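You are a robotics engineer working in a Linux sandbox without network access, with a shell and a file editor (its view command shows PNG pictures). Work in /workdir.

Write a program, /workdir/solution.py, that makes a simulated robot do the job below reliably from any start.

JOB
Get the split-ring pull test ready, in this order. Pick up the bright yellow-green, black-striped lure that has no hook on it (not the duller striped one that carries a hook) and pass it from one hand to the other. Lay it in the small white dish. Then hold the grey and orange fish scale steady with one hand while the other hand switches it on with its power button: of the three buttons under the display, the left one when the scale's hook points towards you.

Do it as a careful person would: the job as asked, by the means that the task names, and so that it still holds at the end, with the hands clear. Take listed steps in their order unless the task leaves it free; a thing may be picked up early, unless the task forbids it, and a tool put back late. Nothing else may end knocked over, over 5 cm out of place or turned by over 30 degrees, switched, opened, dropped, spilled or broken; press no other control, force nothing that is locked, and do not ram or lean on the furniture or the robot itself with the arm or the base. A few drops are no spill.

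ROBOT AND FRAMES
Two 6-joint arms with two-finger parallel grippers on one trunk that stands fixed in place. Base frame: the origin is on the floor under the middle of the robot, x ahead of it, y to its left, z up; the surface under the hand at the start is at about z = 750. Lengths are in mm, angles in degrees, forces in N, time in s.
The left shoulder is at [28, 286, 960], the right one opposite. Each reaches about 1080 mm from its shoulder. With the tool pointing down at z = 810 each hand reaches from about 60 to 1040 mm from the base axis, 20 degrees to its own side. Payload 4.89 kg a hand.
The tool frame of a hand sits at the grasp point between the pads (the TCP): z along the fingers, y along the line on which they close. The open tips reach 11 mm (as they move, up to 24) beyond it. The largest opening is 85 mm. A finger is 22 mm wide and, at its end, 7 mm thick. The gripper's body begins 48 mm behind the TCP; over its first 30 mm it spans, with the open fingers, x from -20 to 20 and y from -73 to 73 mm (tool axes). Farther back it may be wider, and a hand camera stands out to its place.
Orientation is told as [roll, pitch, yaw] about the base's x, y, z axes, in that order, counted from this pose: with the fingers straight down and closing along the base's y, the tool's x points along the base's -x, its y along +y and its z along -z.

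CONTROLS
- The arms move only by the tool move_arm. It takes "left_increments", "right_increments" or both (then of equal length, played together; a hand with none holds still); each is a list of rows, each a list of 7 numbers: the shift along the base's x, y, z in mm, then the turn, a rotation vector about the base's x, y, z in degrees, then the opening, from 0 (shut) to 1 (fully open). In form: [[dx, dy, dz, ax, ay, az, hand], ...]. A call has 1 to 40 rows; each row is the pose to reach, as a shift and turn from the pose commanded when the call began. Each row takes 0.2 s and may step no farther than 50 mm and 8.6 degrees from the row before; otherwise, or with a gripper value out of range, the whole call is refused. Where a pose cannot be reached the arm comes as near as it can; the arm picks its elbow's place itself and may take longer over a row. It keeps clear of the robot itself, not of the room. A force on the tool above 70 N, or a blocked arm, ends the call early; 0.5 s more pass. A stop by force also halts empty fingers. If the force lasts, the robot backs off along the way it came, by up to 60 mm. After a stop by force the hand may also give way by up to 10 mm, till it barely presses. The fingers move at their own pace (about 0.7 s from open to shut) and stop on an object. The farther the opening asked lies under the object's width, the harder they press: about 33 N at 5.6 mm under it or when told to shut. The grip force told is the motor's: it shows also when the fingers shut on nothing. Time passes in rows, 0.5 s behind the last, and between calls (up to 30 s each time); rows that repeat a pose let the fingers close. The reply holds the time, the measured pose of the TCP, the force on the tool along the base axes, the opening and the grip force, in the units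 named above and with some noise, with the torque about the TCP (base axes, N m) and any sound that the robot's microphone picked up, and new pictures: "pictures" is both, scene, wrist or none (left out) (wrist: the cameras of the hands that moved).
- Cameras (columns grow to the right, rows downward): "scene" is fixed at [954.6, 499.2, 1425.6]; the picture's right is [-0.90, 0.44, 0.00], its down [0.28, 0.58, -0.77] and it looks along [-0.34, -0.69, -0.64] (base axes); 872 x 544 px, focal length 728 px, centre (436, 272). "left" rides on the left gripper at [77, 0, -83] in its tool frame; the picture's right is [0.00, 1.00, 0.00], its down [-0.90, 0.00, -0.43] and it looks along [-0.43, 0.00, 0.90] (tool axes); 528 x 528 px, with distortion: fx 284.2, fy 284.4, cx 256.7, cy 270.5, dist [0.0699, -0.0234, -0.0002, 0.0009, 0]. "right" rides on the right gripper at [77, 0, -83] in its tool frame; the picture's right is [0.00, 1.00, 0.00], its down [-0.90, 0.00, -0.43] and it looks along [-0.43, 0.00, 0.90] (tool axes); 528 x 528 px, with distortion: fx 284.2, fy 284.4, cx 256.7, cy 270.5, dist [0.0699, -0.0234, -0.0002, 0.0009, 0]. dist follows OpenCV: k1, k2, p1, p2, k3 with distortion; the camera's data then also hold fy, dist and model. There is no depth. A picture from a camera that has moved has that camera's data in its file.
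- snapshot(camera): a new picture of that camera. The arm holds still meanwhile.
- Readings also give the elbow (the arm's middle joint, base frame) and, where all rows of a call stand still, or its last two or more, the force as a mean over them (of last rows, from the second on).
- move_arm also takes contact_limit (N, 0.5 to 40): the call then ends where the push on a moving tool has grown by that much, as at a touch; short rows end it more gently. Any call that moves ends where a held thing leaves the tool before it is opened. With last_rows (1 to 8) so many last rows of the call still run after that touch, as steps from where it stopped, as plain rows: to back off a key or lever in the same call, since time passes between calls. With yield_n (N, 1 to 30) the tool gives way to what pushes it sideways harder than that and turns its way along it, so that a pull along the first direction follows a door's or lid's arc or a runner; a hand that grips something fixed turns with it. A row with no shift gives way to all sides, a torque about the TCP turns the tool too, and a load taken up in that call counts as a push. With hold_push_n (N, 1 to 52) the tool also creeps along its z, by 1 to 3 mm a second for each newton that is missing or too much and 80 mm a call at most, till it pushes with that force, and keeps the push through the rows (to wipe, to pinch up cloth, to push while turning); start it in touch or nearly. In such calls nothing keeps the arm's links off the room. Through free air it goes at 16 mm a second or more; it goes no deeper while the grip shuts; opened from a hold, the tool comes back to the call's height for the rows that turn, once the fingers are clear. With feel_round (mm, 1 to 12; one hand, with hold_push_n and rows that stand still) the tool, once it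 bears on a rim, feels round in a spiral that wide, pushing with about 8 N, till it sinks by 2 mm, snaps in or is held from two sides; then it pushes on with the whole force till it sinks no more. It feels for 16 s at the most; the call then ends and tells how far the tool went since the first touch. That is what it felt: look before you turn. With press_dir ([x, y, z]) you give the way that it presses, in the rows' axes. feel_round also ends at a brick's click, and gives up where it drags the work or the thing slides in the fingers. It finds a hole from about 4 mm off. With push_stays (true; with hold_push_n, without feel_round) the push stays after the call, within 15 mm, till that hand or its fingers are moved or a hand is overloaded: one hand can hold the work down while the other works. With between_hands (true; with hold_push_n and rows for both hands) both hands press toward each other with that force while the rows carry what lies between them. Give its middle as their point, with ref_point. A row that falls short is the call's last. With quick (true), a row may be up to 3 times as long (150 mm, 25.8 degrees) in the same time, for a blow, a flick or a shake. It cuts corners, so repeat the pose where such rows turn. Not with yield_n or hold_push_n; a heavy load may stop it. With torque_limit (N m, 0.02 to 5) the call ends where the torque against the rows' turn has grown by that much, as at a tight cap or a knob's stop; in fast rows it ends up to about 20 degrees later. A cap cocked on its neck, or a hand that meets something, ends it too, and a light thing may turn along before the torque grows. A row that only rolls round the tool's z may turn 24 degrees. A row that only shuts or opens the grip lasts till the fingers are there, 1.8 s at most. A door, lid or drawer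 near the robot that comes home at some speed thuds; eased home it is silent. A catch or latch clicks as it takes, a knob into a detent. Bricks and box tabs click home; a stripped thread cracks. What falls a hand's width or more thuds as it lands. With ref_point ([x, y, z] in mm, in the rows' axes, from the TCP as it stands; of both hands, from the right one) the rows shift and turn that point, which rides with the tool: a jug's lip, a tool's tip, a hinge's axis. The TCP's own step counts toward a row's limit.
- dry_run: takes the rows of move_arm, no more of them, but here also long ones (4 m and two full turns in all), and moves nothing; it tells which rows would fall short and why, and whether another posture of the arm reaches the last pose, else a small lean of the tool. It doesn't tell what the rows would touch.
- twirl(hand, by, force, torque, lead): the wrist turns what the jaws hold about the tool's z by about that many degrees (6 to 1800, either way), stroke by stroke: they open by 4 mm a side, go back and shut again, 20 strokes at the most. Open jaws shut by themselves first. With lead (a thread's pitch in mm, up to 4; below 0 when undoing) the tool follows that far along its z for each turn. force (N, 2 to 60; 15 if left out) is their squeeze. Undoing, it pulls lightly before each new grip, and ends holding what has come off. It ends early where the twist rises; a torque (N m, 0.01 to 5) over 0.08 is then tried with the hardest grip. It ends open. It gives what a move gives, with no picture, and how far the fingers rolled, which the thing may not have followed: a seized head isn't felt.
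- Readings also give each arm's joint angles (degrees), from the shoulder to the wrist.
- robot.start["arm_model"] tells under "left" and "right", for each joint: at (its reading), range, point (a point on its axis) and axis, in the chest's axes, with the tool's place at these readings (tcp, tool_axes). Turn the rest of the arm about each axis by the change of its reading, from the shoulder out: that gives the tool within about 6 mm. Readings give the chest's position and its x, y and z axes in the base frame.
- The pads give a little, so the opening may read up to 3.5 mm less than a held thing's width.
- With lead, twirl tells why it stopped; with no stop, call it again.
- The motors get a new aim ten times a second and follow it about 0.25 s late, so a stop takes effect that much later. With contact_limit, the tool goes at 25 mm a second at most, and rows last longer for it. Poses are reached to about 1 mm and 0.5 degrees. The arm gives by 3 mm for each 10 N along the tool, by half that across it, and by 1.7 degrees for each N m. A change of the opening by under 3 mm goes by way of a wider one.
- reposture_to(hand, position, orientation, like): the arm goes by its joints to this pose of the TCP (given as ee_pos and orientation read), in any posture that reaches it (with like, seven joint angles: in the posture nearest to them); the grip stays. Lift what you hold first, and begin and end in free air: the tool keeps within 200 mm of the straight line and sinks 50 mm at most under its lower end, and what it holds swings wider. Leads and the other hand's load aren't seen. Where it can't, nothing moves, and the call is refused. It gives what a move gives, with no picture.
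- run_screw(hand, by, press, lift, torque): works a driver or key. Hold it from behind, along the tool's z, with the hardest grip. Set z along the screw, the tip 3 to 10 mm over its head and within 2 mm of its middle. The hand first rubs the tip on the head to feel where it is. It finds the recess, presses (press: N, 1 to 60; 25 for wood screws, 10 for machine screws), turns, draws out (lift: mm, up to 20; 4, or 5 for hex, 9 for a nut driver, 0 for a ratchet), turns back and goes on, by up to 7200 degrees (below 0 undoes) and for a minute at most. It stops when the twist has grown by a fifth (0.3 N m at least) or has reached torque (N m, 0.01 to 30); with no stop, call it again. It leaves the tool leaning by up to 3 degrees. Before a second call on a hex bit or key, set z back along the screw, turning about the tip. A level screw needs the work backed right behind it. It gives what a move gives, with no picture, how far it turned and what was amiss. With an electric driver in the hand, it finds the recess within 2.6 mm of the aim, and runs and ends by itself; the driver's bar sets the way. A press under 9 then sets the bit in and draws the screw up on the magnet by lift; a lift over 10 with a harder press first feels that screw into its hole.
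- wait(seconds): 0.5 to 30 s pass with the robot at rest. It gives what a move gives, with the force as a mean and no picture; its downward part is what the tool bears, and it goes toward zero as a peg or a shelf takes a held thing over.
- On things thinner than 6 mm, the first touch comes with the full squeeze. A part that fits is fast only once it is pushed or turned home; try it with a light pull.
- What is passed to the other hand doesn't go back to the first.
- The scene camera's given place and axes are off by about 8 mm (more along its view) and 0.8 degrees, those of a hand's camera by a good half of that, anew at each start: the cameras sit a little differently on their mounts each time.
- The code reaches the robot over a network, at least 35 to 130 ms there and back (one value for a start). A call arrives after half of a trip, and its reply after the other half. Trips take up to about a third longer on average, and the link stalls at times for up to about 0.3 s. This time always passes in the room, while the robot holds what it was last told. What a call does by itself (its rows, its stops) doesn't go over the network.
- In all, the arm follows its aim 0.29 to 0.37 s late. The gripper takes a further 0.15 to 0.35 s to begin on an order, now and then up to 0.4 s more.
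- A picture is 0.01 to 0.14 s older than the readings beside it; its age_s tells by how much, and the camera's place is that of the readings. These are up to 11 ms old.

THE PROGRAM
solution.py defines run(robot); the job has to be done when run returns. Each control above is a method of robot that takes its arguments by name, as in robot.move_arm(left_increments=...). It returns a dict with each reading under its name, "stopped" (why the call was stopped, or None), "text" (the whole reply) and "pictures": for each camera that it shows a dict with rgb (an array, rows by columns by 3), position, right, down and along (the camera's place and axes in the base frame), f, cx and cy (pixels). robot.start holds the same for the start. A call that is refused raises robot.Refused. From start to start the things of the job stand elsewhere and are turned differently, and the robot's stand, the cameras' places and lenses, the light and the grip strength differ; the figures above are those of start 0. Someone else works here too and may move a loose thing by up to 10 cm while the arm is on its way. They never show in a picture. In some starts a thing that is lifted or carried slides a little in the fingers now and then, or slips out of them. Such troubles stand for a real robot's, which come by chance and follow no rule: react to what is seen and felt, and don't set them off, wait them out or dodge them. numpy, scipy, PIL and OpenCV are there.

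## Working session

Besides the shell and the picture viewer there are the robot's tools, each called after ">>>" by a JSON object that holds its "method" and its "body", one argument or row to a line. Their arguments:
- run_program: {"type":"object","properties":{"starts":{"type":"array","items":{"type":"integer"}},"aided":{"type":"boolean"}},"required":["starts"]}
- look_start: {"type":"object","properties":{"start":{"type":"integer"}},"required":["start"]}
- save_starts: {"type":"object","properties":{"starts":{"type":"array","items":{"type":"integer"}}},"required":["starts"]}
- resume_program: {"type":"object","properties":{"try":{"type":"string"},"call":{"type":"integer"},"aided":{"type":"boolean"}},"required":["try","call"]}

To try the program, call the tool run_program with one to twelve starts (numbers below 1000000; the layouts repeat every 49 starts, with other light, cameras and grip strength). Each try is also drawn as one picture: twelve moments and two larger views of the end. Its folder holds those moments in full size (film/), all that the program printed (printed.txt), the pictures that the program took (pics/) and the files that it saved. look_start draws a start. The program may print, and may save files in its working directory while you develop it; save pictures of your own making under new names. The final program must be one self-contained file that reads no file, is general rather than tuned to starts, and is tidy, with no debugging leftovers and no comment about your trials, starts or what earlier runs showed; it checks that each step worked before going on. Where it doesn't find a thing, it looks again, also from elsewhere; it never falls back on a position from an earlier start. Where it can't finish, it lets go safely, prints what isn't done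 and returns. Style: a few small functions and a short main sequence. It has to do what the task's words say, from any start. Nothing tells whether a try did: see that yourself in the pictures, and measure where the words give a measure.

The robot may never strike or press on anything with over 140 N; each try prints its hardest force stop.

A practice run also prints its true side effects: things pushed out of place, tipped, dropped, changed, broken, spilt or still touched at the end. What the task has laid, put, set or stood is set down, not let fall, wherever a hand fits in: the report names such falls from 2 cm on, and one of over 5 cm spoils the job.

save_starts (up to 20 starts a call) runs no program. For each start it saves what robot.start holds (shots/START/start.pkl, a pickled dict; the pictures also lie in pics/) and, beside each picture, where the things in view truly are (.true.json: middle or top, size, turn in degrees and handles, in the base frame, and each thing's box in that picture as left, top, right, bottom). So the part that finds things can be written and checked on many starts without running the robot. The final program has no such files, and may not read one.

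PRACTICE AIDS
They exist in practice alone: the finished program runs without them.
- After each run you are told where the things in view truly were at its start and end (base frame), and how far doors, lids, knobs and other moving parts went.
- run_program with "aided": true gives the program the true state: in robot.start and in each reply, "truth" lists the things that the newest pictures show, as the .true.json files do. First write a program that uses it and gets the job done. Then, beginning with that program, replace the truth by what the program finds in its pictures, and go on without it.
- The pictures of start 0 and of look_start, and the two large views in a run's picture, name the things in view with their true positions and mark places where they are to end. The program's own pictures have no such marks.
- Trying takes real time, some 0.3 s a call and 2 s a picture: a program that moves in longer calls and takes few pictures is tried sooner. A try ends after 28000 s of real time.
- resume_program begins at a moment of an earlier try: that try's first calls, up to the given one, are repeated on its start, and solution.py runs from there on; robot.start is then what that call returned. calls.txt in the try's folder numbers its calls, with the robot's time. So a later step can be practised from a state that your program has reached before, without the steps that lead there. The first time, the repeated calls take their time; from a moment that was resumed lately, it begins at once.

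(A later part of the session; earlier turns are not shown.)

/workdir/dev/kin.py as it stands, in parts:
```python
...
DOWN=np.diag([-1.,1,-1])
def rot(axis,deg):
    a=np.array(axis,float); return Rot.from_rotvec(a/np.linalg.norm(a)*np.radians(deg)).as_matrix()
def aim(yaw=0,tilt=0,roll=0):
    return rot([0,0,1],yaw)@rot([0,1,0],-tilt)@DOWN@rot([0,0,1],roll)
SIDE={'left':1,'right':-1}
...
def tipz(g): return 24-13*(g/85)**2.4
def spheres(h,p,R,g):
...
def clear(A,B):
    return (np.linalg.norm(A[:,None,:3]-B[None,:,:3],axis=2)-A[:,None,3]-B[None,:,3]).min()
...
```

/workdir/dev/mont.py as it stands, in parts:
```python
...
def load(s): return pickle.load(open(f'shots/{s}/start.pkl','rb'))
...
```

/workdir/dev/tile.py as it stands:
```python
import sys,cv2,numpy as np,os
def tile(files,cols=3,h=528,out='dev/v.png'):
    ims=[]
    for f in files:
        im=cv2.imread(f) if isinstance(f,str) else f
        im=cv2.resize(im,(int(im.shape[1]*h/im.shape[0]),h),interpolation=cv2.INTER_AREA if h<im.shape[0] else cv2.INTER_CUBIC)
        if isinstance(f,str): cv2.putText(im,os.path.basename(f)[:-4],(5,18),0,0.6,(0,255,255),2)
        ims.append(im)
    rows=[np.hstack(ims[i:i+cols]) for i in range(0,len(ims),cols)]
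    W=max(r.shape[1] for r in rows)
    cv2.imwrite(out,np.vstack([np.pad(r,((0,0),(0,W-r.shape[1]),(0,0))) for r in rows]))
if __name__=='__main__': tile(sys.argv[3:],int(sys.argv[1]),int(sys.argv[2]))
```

View /workdir/dev/v.png

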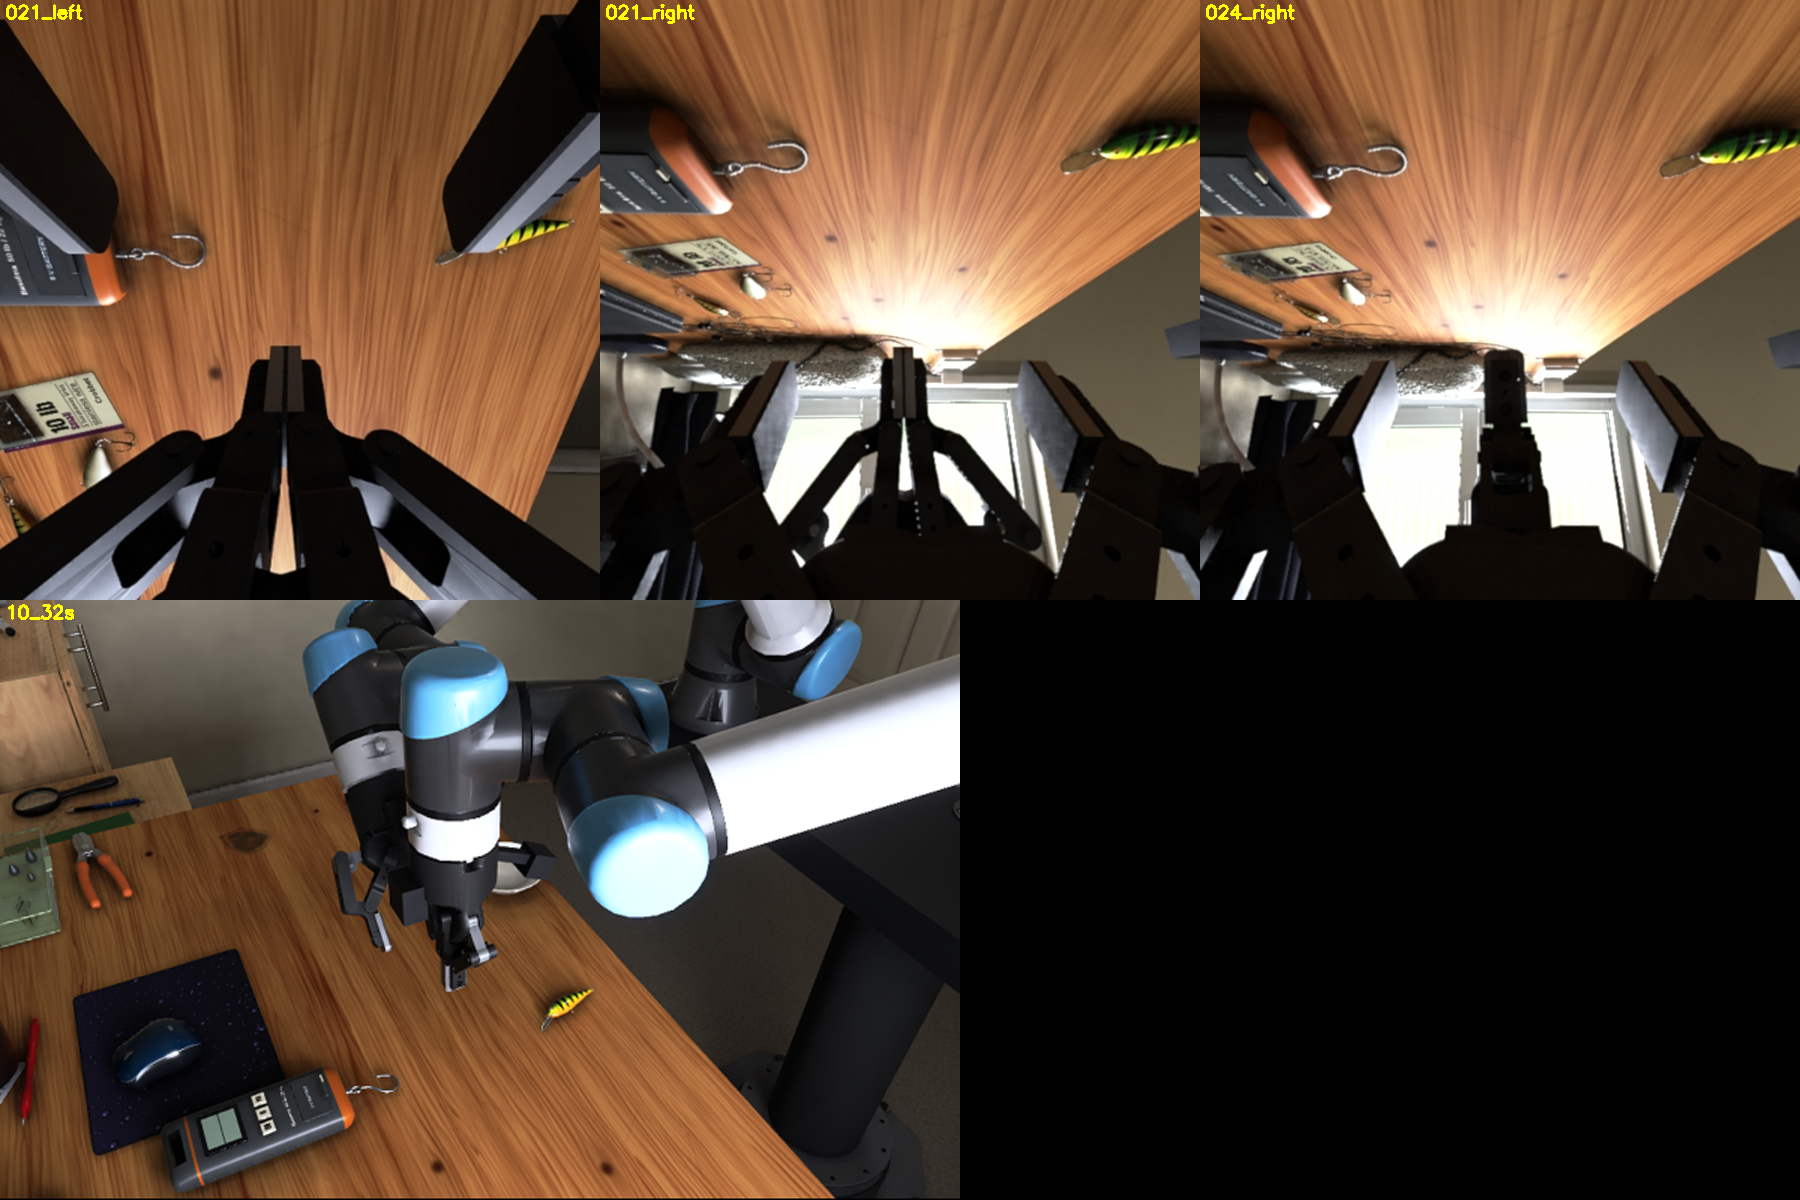

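```bash
cd /workdir; cat > dev/search2.py <<'E'
import sys; sys.path.insert(0,'dev')
from kin import *
def poses(C,yaw,holder,th,az,tilt,droll,g,ug=-68):
    presser='left' if holder=='right' else 'right'; s=SIDE[presser]
    F=rot([0,0,1],yaw)
    Rh=aim(yaw,th); G=C+F@[ug,0,0]; G[2]=764
    ph=G-Rh[:,2]*(tipz(66)-6)
    Rp=aim(yaw-s*az,tilt,180+s*droll); B=C+F@[-6.5,18,0]; B[2]=779
    c=np.array([-11,s*(g/2+3 if g else 0),tipz(g)])
    return presser,ph,Rh,B-Rp@c,Rp,B
if __name__=='__main__':
  C=np.array([940,-20,764.])
  for holder in['right','left']:
    for g,droll in[(0,0),(0,-15),(40,-8),(85,-6)]:
      for th in (30,36):
        print(holder,'g',g,'droll',droll,'th',th,'| rows tilt 45,55,62; az 50..100')
        for tilt in(45,55,62):
            o=[]
            for az in range(50,101,10):
                pr,ph,Rh,pp,Rp,B=poses(C,0,holder,th,az,tilt,droll,g)
                A,_=spheres(holder,ph,Rh,66); Bs,k=spheres(pr,pp,Rp,g)
                o.append(f"{clear(A,Bs):4.0f}/{k['spare']:4.0f}")
            other=pp+Rp@[-11,-SIDE[pr]*(g/2+3),tipz(g)]-B
            print('   ',*o,' other',np.round(other),'low',round((Bs[:,2]-Bs[:,3])[np.linalg.norm(Bs[:,:3]-B,axis=1)>100].min()))
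E
python3 dev/search2.py
```

```text
right g 0 droll 0 th 30 | rows tilt 45,55,62; az 50..100
      -5/  97    3/  84    9/  67   15/  46   26/  20   37/ -11  other [ 3. -1.  0.] low 824
      -9/ 108   -1/  95    1/  77   13/  55   27/  27   38/  -9  other [ 3. -1.  0.] low 804
     -12/ 109  -11/  94   -2/  77   14/  57   27/  30   39/ -10  other [ 3. -1.  0.] low 789
right g 0 droll 0 th 36 | rows tilt 45,55,62; az 50..100
       3/  97   10/  84   16/  67   22/  46   32/  20   41/ -11  other [ 3. -1.  0.] low 824
      -4/ 108    4/  95    7/  77   18/  55   31/  27   42/  -9  other [ 3. -1.  0.] low 804
      -9/ 109   -6/  94    3/  77   18/  57   31/  30   42/ -10  other [ 3. -1.  0.] low 789
right g 0 droll -15 th 30 | rows tilt 45,55,62; az 50..100
       0/  95    5/  82   13/  65   23/  44   30/  17   39/ -14  other [ 3.  0. -1.] low 823
      -4/ 107    6/  93   10/  75   18/  53   29/  24   40/ -12  other [ 3. -0. -1.] low 802
      -6/ 107    1/  92    4/  75   16/  54   30/  27   40/ -13  other [ 3. -0. -1.] low 787
right g 0 droll -15 th 36 | rows tilt 45,55,62; az 50..100
       7/  95   11/  82   19/  65   28/  44   36/  17   43/ -14  other [ 3.  0. -1.] low 823
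       4/ 107   13/  93   18/  75   25/  53   35/  24   44/ -12  other [ 3. -0. -1.] low 802
      -0/ 107    8/  92   11/  75   22/  54   34/  27   44/ -13  other [ 3. -0. -1.] low 787
right g 40 droll -8 th 30 | rows tilt 45,55,62; az 50..100
      12/  85   20/  69   26/  48   31/  24   37/  -4   44/ -35  other [46. -3. -5.] low 814
       7/  96   11/  78   19/  58   29/  33   37/   3   45/ -34  other [45. -4. -5.] low 799
      -1/  96    4/  77   17/  57   28/  34   38/   5   46/ -34  other [45. -5. -6.] low 784
right g 40 droll -8 th 36 | rows tilt 45,55,62; az 50..100
      19/  85   26/  69   30/  48   36/  24   42/  -4   48/ -35  other [46. -3. -5.] low 814
      12/  96   17/  78   25/  58   34/  33   42/   3   49/ -34  other [45. -4. -5.] low 799
       5/  96   10/  77   22/  57   32/  34   42/   5   48/ -34  other [45. -5. -6.] low 784
right g 85 droll -6 th 30 | rows tilt 45,55,62; az 50..100
      22/  68   26/  48   29/  26   34/   1   38/ -27   44/ -58  other [90. -9. -7.] low 793
      13/  77   19/  56   26/  34   32/   9   38/ -21   45/ -56  other [ 90. -10.  -8.] low 788
       7/  75   16/  55   25/  33   32/   9   39/ -19   46/ -57  other [ 90. -11.  -8.] low 777
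right g 85 droll -6 th 36 | rows tilt 45,55,62; az 50..100
      27/  68   30/  48   34/  26   38/   1   43/ -27   48/ -58  other [90. -9. -7.] low 793
      17/  77   23/  56   30/  34   37/   9   43/ -21   48/ -56  other [ 90. -10.  -8.] low 788
      12/  75   20/  55   29/  33   36/   9   41/ -19   47/ -57  other [ 90. -11.  -8.] low 777
left g 0 droll 0 th 30 | rows tilt 45,55,62; az 50..100
     -15/  98   -3/  86    2/  69    9/  47   17/  21   26/ -10  other [3. 1. 0.] low 824
     -15/ 110   -9/  96   -5/  78    5/  57   16/  28   26/  -8  other [3. 1. 0.] low 804
     -19/ 110  -10/  95   -9/  78    1/  58   12/  31   25/  -9  other [3. 1. 0.] low 789
left g 0 droll 0 th 36 | rows tilt 45,55,62; az 50..100
      -8/  98    5/  86   10/  69   14/  47   23/  21   33/ -10  other [3. 1. 0.] low 824
     -14/ 110   -2/  96    1/  78    9/  57   20/  28   31/  -8  other [3. 1. 0.] low 804
     -12/ 110   -6/  95   -4/  78    5/  58   15/  31   29/  -9  other [3. 1. 0.] low 789
left g 0 droll -15 th 30 | rows tilt 45,55,62; az 50..100
     -12/  97   -0/  84    4/  67    5/  45   11/  18   19/ -13  other [ 3. -0. -1.] low 823
     -16/ 108   -6/  94    4/  76   12/  54   21/  25   32/ -11  other [ 3.  0. -1.] low 802
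     -17/ 109   -6/  94   -1/  76    9/  56   20/  28   30/ -12  other [ 3.  0. -1.] low 787
left g 0 droll -15 th 36 | rows tilt 45,55,62; az 50..100
      -5/  97    7/  84   11/  67   14/  45   20/  18   29/ -13  other [ 3. -0. -1.] low 823
     -18/ 108   -2/  94   12/  76   19/  54   28/  25   36/ -11  other [ 3.  0. -1.] low 802
     -14/ 109   -1/  94    6/  76   14/  56   24/  28   34/ -12  other [ 3.  0. -1.] low 787
left g 40 droll -8 th 30 | rows tilt 45,55,62; az 50..100
       4/  87    9/  70   12/  50   18/  26   27/  -2   36/ -34  other [46.  3. -5.] low 814
      -0/  97    6/  80   13/  59   22/  34   31/   4   41/ -33  other [45.  4. -5.] low 799
      -4/  97   -2/  79    7/  58   18/  36   28/   6   40/ -34  other [45.  5. -6.] low 784
left g 40 droll -8 th 36 | rows tilt 45,55,62; az 50..100
      10/  87   17/  70   21/  50   28/  26   36/  -2   46/ -34  other [46.  3. -5.] low 814
       2/  97   13/  80   19/  59   28/  34   36/   4   46/ -33  other [45.  4. -5.] low 799
       3/  97    5/  79   12/  58   22/  36   33/   6   44/ -34  other [45.  5. -6.] low 784
left g 85 droll -6 th 30 | rows tilt 45,55,62; az 50..100
      19/  69   22/  50   27/  27   34/   2   42/ -26   50/ -57  other [90.  9. -7.] low 793
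      11/  78   17/  58   24/  35   32/  10   40/ -20   48/ -55  other [90. 10. -8.] low 788
       4/  77    9/  56   18/  34   28/  11   38/ -18   46/ -56  other [90. 11. -8.] low 777
left g 85 droll -6 th 36 | rows tilt 45,55,62; az 50..100
      27/  69   31/  50   37/  27   44/   2   49/ -26   51/ -57  other [90.  9. -7.] low 793
      17/  78   22/  58   29/  35   37/  10   45/ -20   50/ -55  other [90. 10. -8.] low 788
      10/  77   15/  56   22/  34   32/  11   42/ -18   47/ -56  other [90. 11. -8.] low 777
```

```bash
cd /workdir; cat > dev/search3.py <<'E'
import sys; sys.path.insert(0,'dev')
from kin import *
def poses(C,yaw,holder,th,az,tilt,roll,ug=-70,lean=0):
    presser='left' if holder=='right' else 'right'; s=SIDE[presser]
    F=rot([0,0,1],yaw)
    Rh=F@rot([1,0,0],s*lean)@aim(0,th); G=C+F@[ug,0,0]; G[2]=767
    ph=G-Rh[:,2]*(tipz(66)-6)
    Rp=aim(yaw-s*az,tilt,s*roll); B=C+F@[-6.5,18,0]; B[2]=779
    cs=np.array([[a,b*7,24] for a in(-11,11) for b in(-1,1)])@Rp.T
    return presser,ph,Rh,B-cs[cs[:,2].argmin()],Rp,B
if __name__=='__main__':
  C=np.array([1010,0,764.])
  for holder in['right','left']:
    for roll in (165,150,135,120,105,-30,-45,-60):
        print(holder,'roll',roll,'| rows tilt; az 50..90')
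        for tilt in(38,45,52):
            o=[]
            for az in range(50,91,10):
                pr,ph,Rh,pp,Rp,B=poses(C,0,holder,36,az,tilt,roll)
                A,_=spheres(holder,ph,Rh,66); Bs,k=spheres(pr,pp,Rp,0)
                o.append(f"{clear(A,Bs):4.0f}/{k['spare']:4.0f}/{k['q7']:4.0f}")
            print('   ',tilt,*o,'low',round((Bs[:,2]-Bs[:,3])[np.linalg.norm(Bs[:,:3]-B,axis=1)>70].min()))
E
python3 dev/search3.py
```

```text
right roll 165 | rows tilt; az 50..90
    38    8/  24/ 162    8/  12/ 151   11/  -3/ 139   18/ -23/ 126   27/ -46/ 114 low 820
    45    2/  39/ 163    8/  26/ 152   15/   9/ 140   25/ -13/ 127   31/ -40/ 113 low 815
    52    4/  48/ 166    9/  34/ 155   17/  16/ 142   22/  -6/ 128   30/ -35/ 111 low 808
right roll 150 | rows tilt; az 50..90
    38    8/  22/ 177   11/  10/ 166   14/  -6/ 154   20/ -26/ 141   27/ -50/ 129 low 815
    45   -2/  36/ 178   11/  23/ 167   17/   6/ 155   26/ -16/ 142   34/ -43/ 128 low 809
    52   -4/  46/-179   15/  32/ 170   23/  13/ 157   32/  -9/ 143   37/ -38/ 126 low 802
right roll 135 | rows tilt; az 50..90
    38   12/  20/-169   19/   7/-180   23/  -9/ 169   25/ -29/ 156   30/ -53/ 144 low 811
    45    0/  35/-167   12/  21/-178   23/   3/ 170   29/ -19/ 157   37/ -46/ 143 low 804
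    52   -9/  44/-164   10/  30/-175   26/  11/ 172   35/ -12/ 157   45/ -41/ 141 low 796
right roll 120 | rows tilt; az 50..90
    38   10/  19/-154   23/   6/-165   33/ -11/-176   38/ -32/ 171   40/ -56/ 159 low 807
    45    2/  34/-152   15/  19/-163   28/   1/-175   39/ -22/ 171   44/ -49/ 157 low 800
    52   -4/  43/-149    9/  28/-160   26/   9/-173   43/ -15/ 172   51/ -45/ 156 low 792
right roll 105 | rows tilt; az 50..90
    38    5/  19/-139   19/   5/-150   32/ -12/-162   46/ -34/-174   54/ -58/ 173 low 805
    45    3/  34/-137   16/  18/-148   32/  -1/-160   45/ -24/-174   55/ -52/ 172 low 797
    52   -4/  43/-135   14/  27/-145   28/   7/-158   44/ -17/-173   54/ -47/ 171 low 788
right roll -30 | rows tilt; az 50..90
    38   -6/  22/  -3   11/  10/ -14   14/  -6/ -26   20/ -26/ -39   27/ -50/ -51 low 815
    45    0/  36/  -2   11/  23/ -13   17/   6/ -25   26/ -16/ -38   34/ -43/ -52 low 805
    52    8/  46/   1   15/  32/ -10   23/  13/ -23   32/  -9/ -37   37/ -38/ -54 low 789
right roll -45 | rows tilt; az 50..90
    38  -15/  20/  11   -2/   7/   0   17/  -9/ -11   25/ -29/ -24   30/ -53/ -36 low 811
    45  -17/  35/  13    3/  21/   2   23/   3/ -10   29/ -19/ -23   37/ -46/ -37 low 804
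    52   -7/  44/  16   10/  30/   5   26/  11/  -8   35/ -12/ -23   45/ -41/ -39 low 796
right roll -60 | rows tilt; az 50..90
    38   -4/  19/  26   -7/   6/  15    6/ -11/   4   24/ -32/  -9   40/ -56/ -21 low 807
    45  -11/  34/  28  -11/  19/  17    8/   1/   5   28/ -22/  -9   44/ -49/ -23 low 800
    52  -20/  43/  31   -6/  28/  20   14/   9/   7   33/ -15/  -8   51/ -45/ -24 low 792
left roll 165 | rows tilt; az 50..90
    38   -9/  11/ 164    3/  -0/ 153    8/ -15/ 141   11/ -34/ 129   14/ -56/ 116 low 820
    45  -10/  26/ 166    3/  13/ 155    9/  -3/ 143   11/ -24/ 130   16/ -49/ 116 low 815
    52  -19/  35/ 168   -6/  22/ 158    9/   5/ 145   13/ -16/ 131   22/ -44/ 115 low 808
left roll 150 | rows tilt; az 50..90
    38   -5/   9/ 179    6/  -3/ 168   11/ -18/ 156   15/ -37/ 144   17/ -60/ 131 low 815
    45   -7/  24/-180    6/  11/ 170   12/  -6/ 158   13/ -27/ 145   19/ -53/ 131 low 809
    52  -13/  33/-177   -6/  20/ 172    8/   2/ 160   16/ -19/ 146   24/ -47/ 130 low 802
left roll 135 | rows tilt; az 50..90
    38  -11/   7/-167    1/  -5/-177   16/ -20/ 171   23/ -40/ 159   26/ -63/ 146 low 811
    45   -5/  22/-165    7/   9/-175   18/  -8/ 173   22/ -30/ 159   26/ -56/ 145 low 804
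    52  -15/  32/-162   -1/  18/-173    8/  -0/ 175   21/ -22/ 161   28/ -50/ 145 low 796
left roll 120 | rows tilt; az 50..90
    38  -18/   6/-152   -7/  -6/-162    8/ -22/-174   22/ -42/ 174   37/ -66/ 161 low 807
    45   -8/  21/-150    3/   7/-161   17/ -10/-173   32/ -32/ 174   39/ -59/ 160 low 800
    52  -12/  31/-147   -2/  16/-158   13/  -2/-170   26/ -25/ 176   39/ -53/ 160 low 792
left roll 105 | rows tilt; az 50..90
    38  -15/   6/-137   -9/  -7/-148    4/ -24/-159   18/ -44/-171   31/ -68/ 176 low 805
    45  -16/  21/-135   -4/   7/-146   11/ -12/-158   26/ -34/-171   40/ -61/ 175 low 797
    52  -10/  30/-133    0/  15/-143   12/  -4/-155   28/ -27/-170   45/ -56/ 175 low 788
left roll -30 | rows tilt; az 50..90
    38  -14/   9/  -1  -16/  -3/ -12    3/ -18/ -24   15/ -37/ -36   17/ -60/ -49 low 815
    45  -17/  24/   0  -14/  11/ -10    4/  -6/ -22   13/ -27/ -35   19/ -53/ -49 low 805
    52  -13/  33/   3   -9/  20/  -8    9/   2/ -20   16/ -19/ -34   24/ -47/ -50 low 789
left roll -45 | rows tilt; az 50..90
    38  -23/   7/  13  -10/  -5/   3   -8/ -20/  -9   11/ -40/ -21   26/ -63/ -34 low 811
    45  -24/  22/  15  -17/   9/   5  -11/  -8/  -7   10/ -30/ -21   26/ -56/ -35 low 804
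    52  -13/  32/  18  -22/  18/   7   -6/  -0/  -5   13/ -22/ -19   28/ -50/ -35 low 796
left roll -60 | rows tilt; az 50..90
    38  -34/   6/  28  -15/  -6/  18   -2/ -22/   6    5/ -42/  -6   21/ -66/ -19 low 807
    45  -28/  21/  30  -18/   7/  19  -16/ -10/   7    0/ -32/  -6   20/ -59/ -20 low 800
    52  -26/  31/  33  -14/  16/  22  -21/  -2/  10    0/ -25/  -4   21/ -53/ -20 low 792
```

```bash
cd /workdir; cat > dev/a4.py <<'E'
import sys; sys.path.insert(0,'dev')
from kin import *
np.set_printoptions(precision=2,suppress=True,linewidth=200)
for h in SIDE:
  for r in [pickle.load(open('shots/0/start.pkl','rb'))]+pickle.load(open('runs/004_start0/log.pkl','rb')):
    if h in r['pictures']:
        p=r['pictures'][h]; R=Rot.from_euler('xyz',r[h+'_orientation'],degrees=True).as_matrix()@DOWN
        print(h,R.T@(p['position']-r[h+'_ee_pos']),100*R.T@p['along'],100*R.T@p['right'],r[h+'_orientation'])
E
python3 dev/a4.py
```

```text
left [ 78.    0.  -83.2] [-43.06  -0.08  90.25] [ -0.24 100.    -0.02] [0.0, 0.0, 0.0]
left [ 77.92   0.3  -83.3 ] [-43.06  -0.05  90.25] [-0.22 99.99 -0.05] [-0.1, 0.0, 10.9]
left [ 77.45   0.25 -83.1 ] [-42.99  -0.13  90.29] [ -0.26 100.01   0.03] [0.0, 0.0, 10.9]
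left [ 76.59   0.99 -83.4 ] [-43.11  -0.05  90.23] [ -0.21 100.    -0.03] [-0.1, 0.0, 101.0]
left [ 78.05   0.12 -82.94] [-43.03  -0.01  90.27] [ -0.27 100.    -0.12] [-0.2, -0.1, 0.3]
left [ 77.9    0.16 -83.3 ] [-43.06   0.02  90.25] [ -0.22 100.    -0.13] [0.0, 0.0, -0.1]
left [ 76.89   1.09 -83.03] [-43.1   -0.08  90.23] [ -0.28 100.    -0.03] [0.2, 0.2, 90.0]
left [ 77.81   0.07 -82.77] [-43.05   0.05  90.26] [ -0.17 100.    -0.14] [-0.2, -0.2, -0.1]
right [ 75.8   0.1 -82.8] [-43.06  -0.04  90.25] [ -0.25 100.    -0.07] [0.0, 0.0, 0.0]
right [ 75.6  -0.1 -83.3] [-43.08  -0.07  90.25] [ -0.27 100.    -0.05] [0.0, 0.0, 0.0]
right [ 75.89  -0.09 -82.93] [-43.1   -0.13  90.23] [ -0.24 100.     0.04] [-0.1, -9.8, 0.1]
right [ 75.58  -0.04 -83.1 ] [-42.97  -0.09  90.3 ] [ -0.23 100.    -0.01] [0.0, -10.2, 0.1]
right [ 77.02  -1.13 -83.38] [-43.11  -0.26  90.23] [ -0.16 100.     0.21] [-0.3, -44.7, 89.9]
right [ 76.45  -1.2  -83.1 ] [-43.06  -0.39  90.26] [ -0.15 100.     0.37] [0.0, -59.5, 90.0]
```

```bash
cd /workdir; cat > dev/lib1.py <<'E'
import numpy as np, cv2, pickle
from scipy.spatial.transform import Rotation
np.set_printoptions(precision=1,suppress=True,linewidth=200)
SIDE = {"left": 1, "right": -1}
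DOWN = np.diag([-1.0, 1.0, -1.0])
UP = np.array([0.0, 0.0, 1.0])
TABLE=750.
def turn(*v): return Rotation.from_rotvec(v, degrees=True).as_matrix()
def aim(yaw=0.0, tilt=0.0, roll=0.0): return turn(0, 0, yaw) @ turn(0, -tilt, 0) @ DOWN @ turn(0, 0, roll)
def wrap(a): return (a + 180) % 360 - 180
def tip(gap): return np.sqrt(57.15**2 - (gap / 2 - 6)**2) - 32.8
def posture(hand, place, axes):
    side = SIDE[hand]
    wrist = place - 242 * axes[:, 2] - [60, 420 * side, 960]
    heading = np.arctan2(wrist[1], wrist[0]) + side * np.arcsin(134 / np.hypot(*wrist[:2]))
    hinge = np.array([-np.sin(heading), np.cos(heading), 0])
    link = np.cross(axes[:, 2], hinge); link /= np.linalg.norm(link)
    spare = 817 - np.linalg.norm(wrist - 100 * link + 134 * side * hinge)
    return spare, np.degrees(heading), np.degrees(np.arctan2(-link @ axes[:, 1], -link @ axes[:, 0]))
def swing_and_yaw(hand, place, axes):
    across = np.cross(-UP, axes[:, 2])
    swing = across / max(np.linalg.norm(across), 1e-9) * np.degrees(np.arccos(np.clip(-axes[2, 2], -1, 1)))
    flat = turn(*swing).T @ axes @ DOWN
    _, heading, roll = posture(hand, place, axes)
    return np.r_[swing, heading + roll + wrap(np.degrees(np.arctan2(flat[1, 0], flat[0, 0])) - heading - roll)]
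class Rig:
    def __init__(s,robot):
        s.robot=robot; s.state=robot.start; s.opening={h:85. for h in SIDE}; s.log=[]
    def pose(s,h):
        return np.array(s.state[h+'_ee_pos'],float),Rotation.from_euler('xyz',s.state[h+'_orientation'],degrees=True).as_matrix()@DOWN
    def gap(s,h): return s.state[h+'_finger_gap']
    def send(s,tag='',**kw):
        s.state=r=s.robot.move_arm(**kw); s.log.append(r)
        print('--',tag,'t',r['t'],'stopped',r['stopped'],[ (k,r[k]) for k in r if 'sound' in k or 'hear' in k])
        for h in SIDE:
            if h+'_increments' in kw: print('    ',h,r[h+'_ee_pos'],r[h+'_orientation'],'gap',r[h+'_finger_gap'],r[h+'_gripper_force'],'F',r[h+'_force'],'q',r[h+'_joint angles'])
        return r['stopped']
    def move(s,goals,step=40,tag='',pictures='none',**kw):
        ends={h:(np.r_[s.pose(h)[0],swing_and_yaw(h,*s.pose(h))],np.r_[g[0],swing_and_yaw(h,*g)]) for h,g in goals.items()}
        n=int(max(max(np.linalg.norm((b-a)[:3])/step,(np.linalg.norm((b-a)[3:6])+abs((b-a)[6]))/8) for a,b in ends.values()))+1
        parts=np.array_split(np.arange(1,n+1)/n,(n-1)//40+1)
        for part in parts:
            rows={}
            for h,(a,b) in ends.items():
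                p0,R0=s.pose(h)
                rows[h+'_increments']=[[*(w[:3]-p0).tolist(),*Rotation.from_matrix(turn(*w[3:6])@aim(w[6])@R0.T).as_rotvec(degrees=True).tolist(),s.opening[h]/85] for w in a+np.outer(part,b-a)]
            st=s.send(tag,**rows,pictures=pictures if part is parts[-1] else 'none',**kw)
            if st: return st
    def shift(s,h,d,step=40,tag='',pictures='none',**kw):
        n=int(np.linalg.norm(d)/step)+1
        return s.send(tag,**{h+'_increments':[[*(np.array(d)*(i+1)/n).tolist(),0,0,0,s.opening[h]/85] for i in range(n)]},pictures=pictures,**kw)
    def grip(s,h,g,tag='grip',pictures='none'):
        s.opening[h]=g; return s.send(tag,**{h+'_increments':[[0,0,0,0,0,0,g/85]]*3},pictures=pictures)
    def snap(s,c):
        r=s.robot.snapshot(camera=c); s.log.append(dict(s.state,**r)); return r
    def save(s): pickle.dump(s.log,open('log.pkl','wb'))
def truth(r): return {t['name']:t for t in r['truth']}
E
cat dev/lib1.py > solution.py; cat >> solution.py <<'E'
def run(robot):
    b=Rig(robot); T=truth(robot.start)
    # fingertip shape against the table
    b.opening['left']=0
    for tilt,roll in [(0,0),(50,-90),(50,-120),(50,-135),(50,-150),(50,-165),(50,-180),(35,-150),(35,-180)]:
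        R=aim(-70,tilt,roll); cs=np.array([[a,c*7,24] for a in(-11,11) for c in(-1,1)])@R.T; low=cs[:,2].min()
        b.move({'left':(np.array([720,120,750-low+10]),R)})
        b.shift('left',[0,0,-16],step=1,contact_limit=3,tag='touch')
        r=robot.wait(seconds=0.5); b.state=r
        print('TOUCH',tilt,roll,'box model',round(-low,1),'found',r['left_ee_pos'][2]-750,r['left_force'],r['left_moment'])
        b.shift('left',[0,0,25])
    b.move({'left':(np.array([650,200,900.]),aim(0))})
    C=np.array(T['fish scale']['centre']); yaw=T['fish scale']['yaw']+90; F=turn(0,0,yaw)
    Rh=aim(yaw,35); G=C+F@[-70,0,0]; G[2]=767; ph=G-Rh[:,2]*(tip(66)-6)
    b.move({'right':(ph+[-30,0,70],Rh)},pictures='wrist',tag='over scale')
    b.move({'right':(ph+[-10,0,30],Rh)},pictures='wrist',tag='over scale')
    b.move({'right':(ph,Rh)},contact_limit=8,pictures='both')
    b.grip('right',0,pictures='both')
    Rp=aim(yaw-80,48,-210); B=np.array(T['scale power button']['centre']); B[2]=781
    cs=np.array([[a,c*7,24] for a in(-11,11) for c in(-1,1)])@Rp.T; pp=B-cs[cs[:,2].argmin()]
    b.move({'left':(pp+[0,120,80],Rp)},pictures='wrist')
    b.move({'left':(pp+[0,0,20],Rp)},pictures='both',contact_limit=8)
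    b.shift('left',[0,0,-15],contact_limit=4,pictures='wrist')
    for i in range(8):
        b.shift('left',[0,0,-1],contact_limit=10,pictures='wrist'); r=b.state
        print({k:v for k,v in truth(r).get('scale power button',{}).items() if k in('now','centre')})
        print([l for l in r['text'].split('\n') if not l.startswith(('left','right','chest'))])
        if r['left_force'][2]>9: break
    b.shift('left',[0,0,25],pictures='both')
    print(b.state['text'])
    b.move({'left':(pp+[0,120,80],Rp)},pictures='wrist')
    b.grip('right',85)
    b.move({'right':(ph+[-30,0,70],Rh)},pictures='both')
    for i in range(3): robot.wait(seconds=30); b.snap('right')
    b.save()
E
```

```text
(no output)
```

>>> {"method": "run_program", "body": {
  "starts": [0],
  "aided": true
}}

```text
start 0: the program ran to its end; ended at 198 s after 62 calls; force stops 0; side effects: none; picture: runs/006_start0/film.png
truly, at the start (base frame, mm): lime lure middle [603.0, 8.0, 756.0], turned -169.0 degrees; trinket dish middle [554.0, -232.0, 762.0], turned 150.0 degrees; fish scale middle [955.0, 15.0, 764.0], turned -91.0 degrees; scale power button middle [949.0, 33.0, 780.0], slid to -0.0 (shut 0.0, open 2.0); scale hook middle [831.0, 17.0, 757.0], turned to -0.1 degrees (shut -100.0, open 100.0); load stem middle [868.0, 16.0, 764.0], slid to -0.0 (shut -1.0, open 6.0); treble hook middle [908.0, 196.0, 757.0], turned 175.0 degrees; treble hook middle [900.0, 246.0, 757.0], turned 170.0 degrees; battery lid catch middle [886.0, 1.0, 778.0], turned to -0.0 degrees (shut 0.0, open 30.0); battery lid middle [900.0, 16.0, 778.0], turned to -0.0 degrees (shut 0.0, open 120.0); shad lure middle [934.0, 231.0, 757.0], turned -99.0 degrees; scale zero button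 middle [948.0, 15.0, 780.0], slid to -0.0 (shut 0.0, open 2.0); scale unit button middle [948.0, -2.0, 780.0], slid to -0.0 (shut 0.0, open 2.0); small link pack middle [967.0, 166.0, 754.0], turned -77.0 degrees
truly, at the end (base frame, mm): lime lure middle [603.0, 8.0, 756.0], turned -169.0 degrees; trinket dish middle [554.0, -232.0, 762.0], turned 150.0 degrees; fish scale middle [955.0, 16.0, 764.0], turned -91.0 degrees; scale power button middle [948.0, 33.0, 780.0], slid to -0.0 (shut 0.0, open 2.0); battery lid catch middle [885.0, 2.0, 778.0], turned to -0.0 degrees (shut 0.0, open 30.0); scale ring middle [857.0, 17.0, 764.0], turned to 15.1 degrees (shut -100.0, open 100.0); load stem middle [868.0, 17.0, 764.0], slid to -0.0 (shut -1.0, open 6.0); battery lid middle [900.0, 16.0, 778.0], turned to -0.0 degrees (shut 0.0, open 120.0); scale hook middle [831.0, 17.0, 757.0], turned to 1.1 degrees (shut -100.0, open 100.0); scale zero button middle [948.0, 16.0, 780.0], slid to -0.0 (shut 0.0, open 2.0); scale unit button middle [948.0, -2.0, 780.0], slid to -0.0 (shut 0.0, open 2.0); split ring middle [922.0, 195.0, 756.0], turned 175.0 degrees; small link pack middle [967.0, 166.0, 754.0], turned -77.0 degrees; link pack lid middle [1003.0, 171.0, 760.0], turned to -0.0 degrees (shut 0.0, open 170.0); treble hook middle [908.0, 196.0, 757.0], turned 175.0 degrees; small breakaway link middle [994.0, 182.0, 753.0], turned -57.0 degrees
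truly, parts that move: scale power button slides from 0 (shut) to 2 (open) mm: -0 at the start, -0 to 0.7 on the way, -0 at the end; scale hook turns from -100 (shut) to 100 (open) degrees: -0.1 at the start, -0.1 to 1.1 on the way, 1.1 at the end; load stem slides from -1 (shut) to 6 (open) mm: -0 at the start, -0 to -0 on the way, -0 at the end; battery lid catch turns from 0 (shut) to 30 (open) degrees: -0 at the start, -0 to -0 on the way, -0 at the end; battery lid turns from 0 (shut) to 120 (open) degrees: -0 at the start, -0 to -0 on the way, -0 at the end; scale zero button slides from 0 (shut) to 2 (open) mm: -0 at the start, -0 to -0 on the way, -0 at the end; scale unit button slides from 0 (shut) to 2 (open) mm: -0 at the start, -0 to -0 on the way, -0 at the end; link pack lid turns from 0 (shut) to 170 (open) degrees: -0 at the start, -0 to -0 on the way, -0 at the end
entre': [948.0, 33.0, 780.0], 'now': -0.0}
['t: 95.7']
--  t 96.7 stopped None []
     left [946.5, 40.3, 808.6] [29.0, 40.0, 139.7] gap 0.1 26.7 F [-0.2, 0.5, -0.7] q [4.5, 73.4, 0.0, 36.9, 124.8, 43.8, 139.7]
{'centre': [948.0, 33.0, 780.0], 'now': -0.0}
['t: 96.7']
--  t 97.7 stopped None []
     left [946.3, 40.6, 807.5] [29.0, 40.0, 139.7] gap 0.1 26.5 F [0.2, -0.2, 0.1] q [4.5, 73.4, 0.0, 37.0, 124.8, 43.8, 139.7]
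{'centre': [948.0, 33.0, 780.0], 'now': -0.0}
['t: 97.7']
--  t 98.7 stopped None []
     left [946.7, 41.4, 806.5] [29.0, 40.0, 139.7] gap 0.1 26.7 F [-1.3, -0.3, 0.0] q [4.4, 73.5, 0.0, 36.9, 124.8, 43.8, 139.6]
{'centre': [948.0, 33.0, 780.0], 'now': -0.0}
['t: 98.7']
--  t 99.6 stopped None []
     left [946.7, 41.4, 805.8] [29.0, 40.0, 139.7] gap 0.1 26.7 F [-0.5, -0.2, 1.1] q [4.4, 73.6, 0.0, 36.9, 124.9, 43.8, 139.6]
{'centre': [948.0, 33.0, 780.0], 'now': 0.2}
['t: 99.6']
--  t 100.6 stopped None []
     left [946.7, 41.4, 805.2] [29.0, 40.0, 139.7] gap 0.1 26.6 F [-0.1, -1.3, 1.8] q [4.4, 73.6, 0.0, 36.9, 125.0, 43.7, 139.6]
{'centre': [948.0, 33.0, 779.0], 'now': 0.7}
['t: 100.6']
--  t 101.6 stopped None []
     left [946.6, 40.4, 829.6] [28.9, 40.0, 139.7] gap 0.1 27.1 F [0.4, 0.4, 0.3] q [4.5, 71.8, 0.0, 37.0, 123.3, 43.8, 139.7]
t: 101.6
left_ee_pos: [946.6, 40.4, 829.6]
left_orientation: [28.9, 40.0, 139.7]
left_force: [0.4, 0.4, 0.3]
left_moment: [0.03, 0.02, -0.01]
left_finger_gap: 0.1
left_gripper_force: 27.1
left_joint angles: [4.5, 71.8, 0.0, 37.0, 123.3, 43.8, 139.7]
left_elbow: [462.9, 380.9, 1093.9]
right_ee_pos: [878.2, 16.3, 777.7]
right_orientation: [0.3, -35.1, -0.8]
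right_force: [-0.8, 0.4, 2.6]
right_moment: [-0.01, 0.02, 0.0]
right_finger_gap: 71.8
right_gripper_force: 32.6
right_joint angles: [23.2, 65.2, 0.0, 58.3, 156.3, 103.3, 20.0]
right_elbow: [411.5, -257.0, 1134.4]
left joints allow a turn about the tool's z of: [310.0, -30.0]
chest position: [-0.3, 0.1, 960.1]
chest axes: [[1.0, 0.0, 0.0001], [0.0, 1.0, 0.0], [-0.0001, 0.0, 1.0]]
--  t 103.2 stopped None []
     left [947.0, 161.9, 886.4] [29.6, 40.4, 140.4] gap 0.1 26.8 F [-0.7, -0.7, -0.2] q [-3.7, 62.9, 0.0, 44.6, 113.7, 41.8, 128.3]
-- grip t 104.9 stopped None []
     right [878.4, 16.6, 776.8] [0.3, -35.1, -0.8] gap 85.1 0.0 F [0.2, 0.1, -0.1] q [23.2, 65.3, 0.0, 58.3, 156.4, 103.3, 20.1]
--  t 106.1 stopped None []
     right [848.8, 16.3, 845.7] [-0.3, -34.9, -1.0] gap 85.1 0.0 F [-0.1, -0.5, -0.2] q [24.2, 56.4, 0.0, 64.9, 153.4, 104.4, 21.2]
```

```bash
cd /workdir; P=runs/006_start0; grep TOUCH $P/printed.txt; grep -m2 -A1 "touch t" $P/printed.txt | cut -c1-250;  grep -A16 "over scale" $P/printed.txt | cut -c1-200| head -20; ls $P/pics/*.png | tr '\n' ' '
```

```text
TOUCH 0 0 box model 24.0 found 23.899999999999977 [-0.2, 0.4, -0.2] [0.01, 0.01, 0.02]
TOUCH 50 -90 box model 20.8 found 19.600000000000023 [0.4, -0.3, 0.1] [-0.04, 0.04, 0.01]
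TOUCH 50 -120 box model 24.3 found 22.700000000000045 [-0.1, 0.3, 0.2] [-0.02, -0.02, 0.03]
TOUCH 50 -135 box model 25.2 found 23.600000000000023 [0.1, 0.1, 0.3] [0.0, -0.02, -0.01]
TOUCH 50 -150 box model 25.4 found 24.5 [0.1, -0.1, 0.7] [-0.01, -0.02, 0.01]
TOUCH 50 -165 box model 25.0 found 24.200000000000045 [0.2, -0.4, 0.9] [-0.02, 0.01, 0.02]
TOUCH 50 -180 box model 23.9 found 24.100000000000023 [-0.9, 0.1, -0.9] [0.01, 0.0, -0.01]
TOUCH 35 -150 box model 27.1 found 26.200000000000045 [-0.3, -0.5, -0.3] [0.03, -0.04, 0.01]
TOUCH 35 -180 box model 26.0 found 25.899999999999977 [0.3, -0.4, -0.5] [0.0, -0.03, 0.01]
-- touch t 6.0 stopped stopped in row 14 (left hand): the force on the tool changed by as much as was asked; the commanded pose now lies on the row's line, as far along as the tool got []
     left [719.7, 119.6, 773.9] [-0.1, -0.2, -70.0] gap 0.1 26.8 F [-0.4, -0.3, 1.0] q [13.7, 45.5, 0.0, 82.5, 128.1, 89.8, -56.2]
--
-- touch t 16.1 stopped stopped in row 16 (left hand): the force on the tool changed by as much as was asked; the commanded pose now lies on the row's line, as far along as the tool got []
     left [720.5, 120.1, 769.6] [-49.7, 0.2, 19.8] gap 0.1 26.3 F [0.3, 0.3, 1.0] q [-0.8, 49.2, 0.0, 103.2, 173.4, 43.8, 28.2]
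-- over scale t 74.0 stopped None []
     right [848.3, 17.1, 847.1] [-0.2, -34.8, -1.0] gap 85.3 0.1 F [-0.6, -0.1, -0.2] q [24.3, 56.3, 0.0, 64.9, 153.2, 104.2, 21.2]
-- over scale t 75.3 stopped None []
     right [868.5, 16.0, 805.8] [0.1, -35.2, -1.2] gap 85.3 0.1 F [0.2, -1.2, -0.3] q [23.6, 61.8, 0.0, 60.9, 155.4, 103.9, 20.6]
--  t 77.3 stopped None []
     right [878.6, 16.3, 777.4] [0.0, -35.3, -0.7] gap 85.3 0.0 F [-1.3, -0.2, 0.2] q [23.3, 65.3, 0.0, 58.3, 156.5, 103.5, 19.9]
-- grip t 79.8 stopped None []
     right [878.2, 16.4, 777.7] [0.3, -35.0, -0.8] gap 71.8 32.7 F [-0.2, 0.6, 2.5] q [23.2, 65.2, 0.0, 58.3, 156.3, 103.3, 20.1]
--  t 85.2 stopped None []
     left [947.1, 162.8, 886.0] [29.1, 39.9, 139.8] gap 0.1 26.6 F [-0.5, -0.6, 0.0] q [-3.6, 63.0, 0.0, 44.1, 112.8, 42.4, 127.9]
--  t 91.4 stopped None []
     left [946.4, 40.9, 827.1] [29.0, 40.0, 139.7] gap 0.1 26.2 F [0.3, 0.0, 0.1] q [4.5, 72.0, 0.0, 37.0, 123.3, 43.8, 139.6]
--  t 92.8 stopped None []
     left [946.1, 40.6, 812.8] [29.0, 40.0, 139.7] gap 0.1 27.3 F [-0.8, 0.2, 0.4] q [4.5, 72.9, 0.0, 37.1, 124.5, 43.8, 139.7]
--  t 93.8 stopped None []
     left [946.3, 40.3, 811.0] [29.0, 40.0, 139.7] gap 0.1 26.9 F [0.0, -1.1, -0.6] q [4.5, 73.2, 0.0, 36.8, 124.5, 43.8, 139.7]
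{'centre': [948.0, 33.0, 780.0], 'now': -0.0}
['t: 93.8']
--  t 94.8 stopped None []
runs/006_start0/pics/000_left.png runs/006_start0/pics/000_right.png runs/006_start0/pics/000_scene.png runs/006_start0/pics/049_right.png runs/006_start0/pics/050_right.png runs/006_start0/pics/051_right.png runs/006_start0/pics/051_scene.png runs/006_start0/pics/052_right.png runs/006_start0/pics/052_scene.png runs/006_start0/pics/053_left.png runs/006_start0/pics/055_left.png runs/006_start0/pics/055_scene.png runs/006_start0/pics/056_left.png runs/006_start0/pics/057_left.png runs/006_start0/pics/058_left.png runs/006_start0/pics/059_left.png runs/006_start0/pics/060_left.png runs/006_start0/pics/062_left.png runs/006_start0/pics/063_left.png runs/006_start0/pics/064_left.png runs/006_start0/pics/065_left.png runs/006_start0/pics/066_left.png runs/006_start0/pics/066_scene.png runs/006_start0/pics/067_left.png runs/006_start0/pics/069_right.png runs/006_start0/pics/069_scene.png runs/006_start0/pics/072_right.png runs/006_start0/pics/075_right.png runs/006_start0/pics/078_right.png 
```

```bash
cd /workdir; P=runs/006_start0/pics; python3 dev/tile.py 3 560 $P/049_right.png $P/050_right.png $P/052_right.png $P/053_left.png $P/055_left.png $P/065_left.png $P/055_scene.png $P/066_left.png; tail -22 runs/006_start0/calls.txt | tr '\n' ';'
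```

```text
41 79.8 s move_arm;42 85.2 s move_arm;43 91.4 s move_arm;44 92.8 s move_arm;45 93.8 s move_arm;46 94.8 s move_arm;47 95.7 s move_arm;48 96.7 s move_arm;49 97.7 s move_arm;50 98.7 s move_arm;51 99.6 s move_arm;52 100.6 s move_arm;53 101.6 s move_arm;54 103.2 s move_arm;55 104.9 s move_arm;56 106.1 s move_arm;57 136.7 s wait;58 136.8 s snapshot;59 167.3 s wait;60 167.4 s snapshot;61 198.0 s wait;62 198.0 s snapshot;
```

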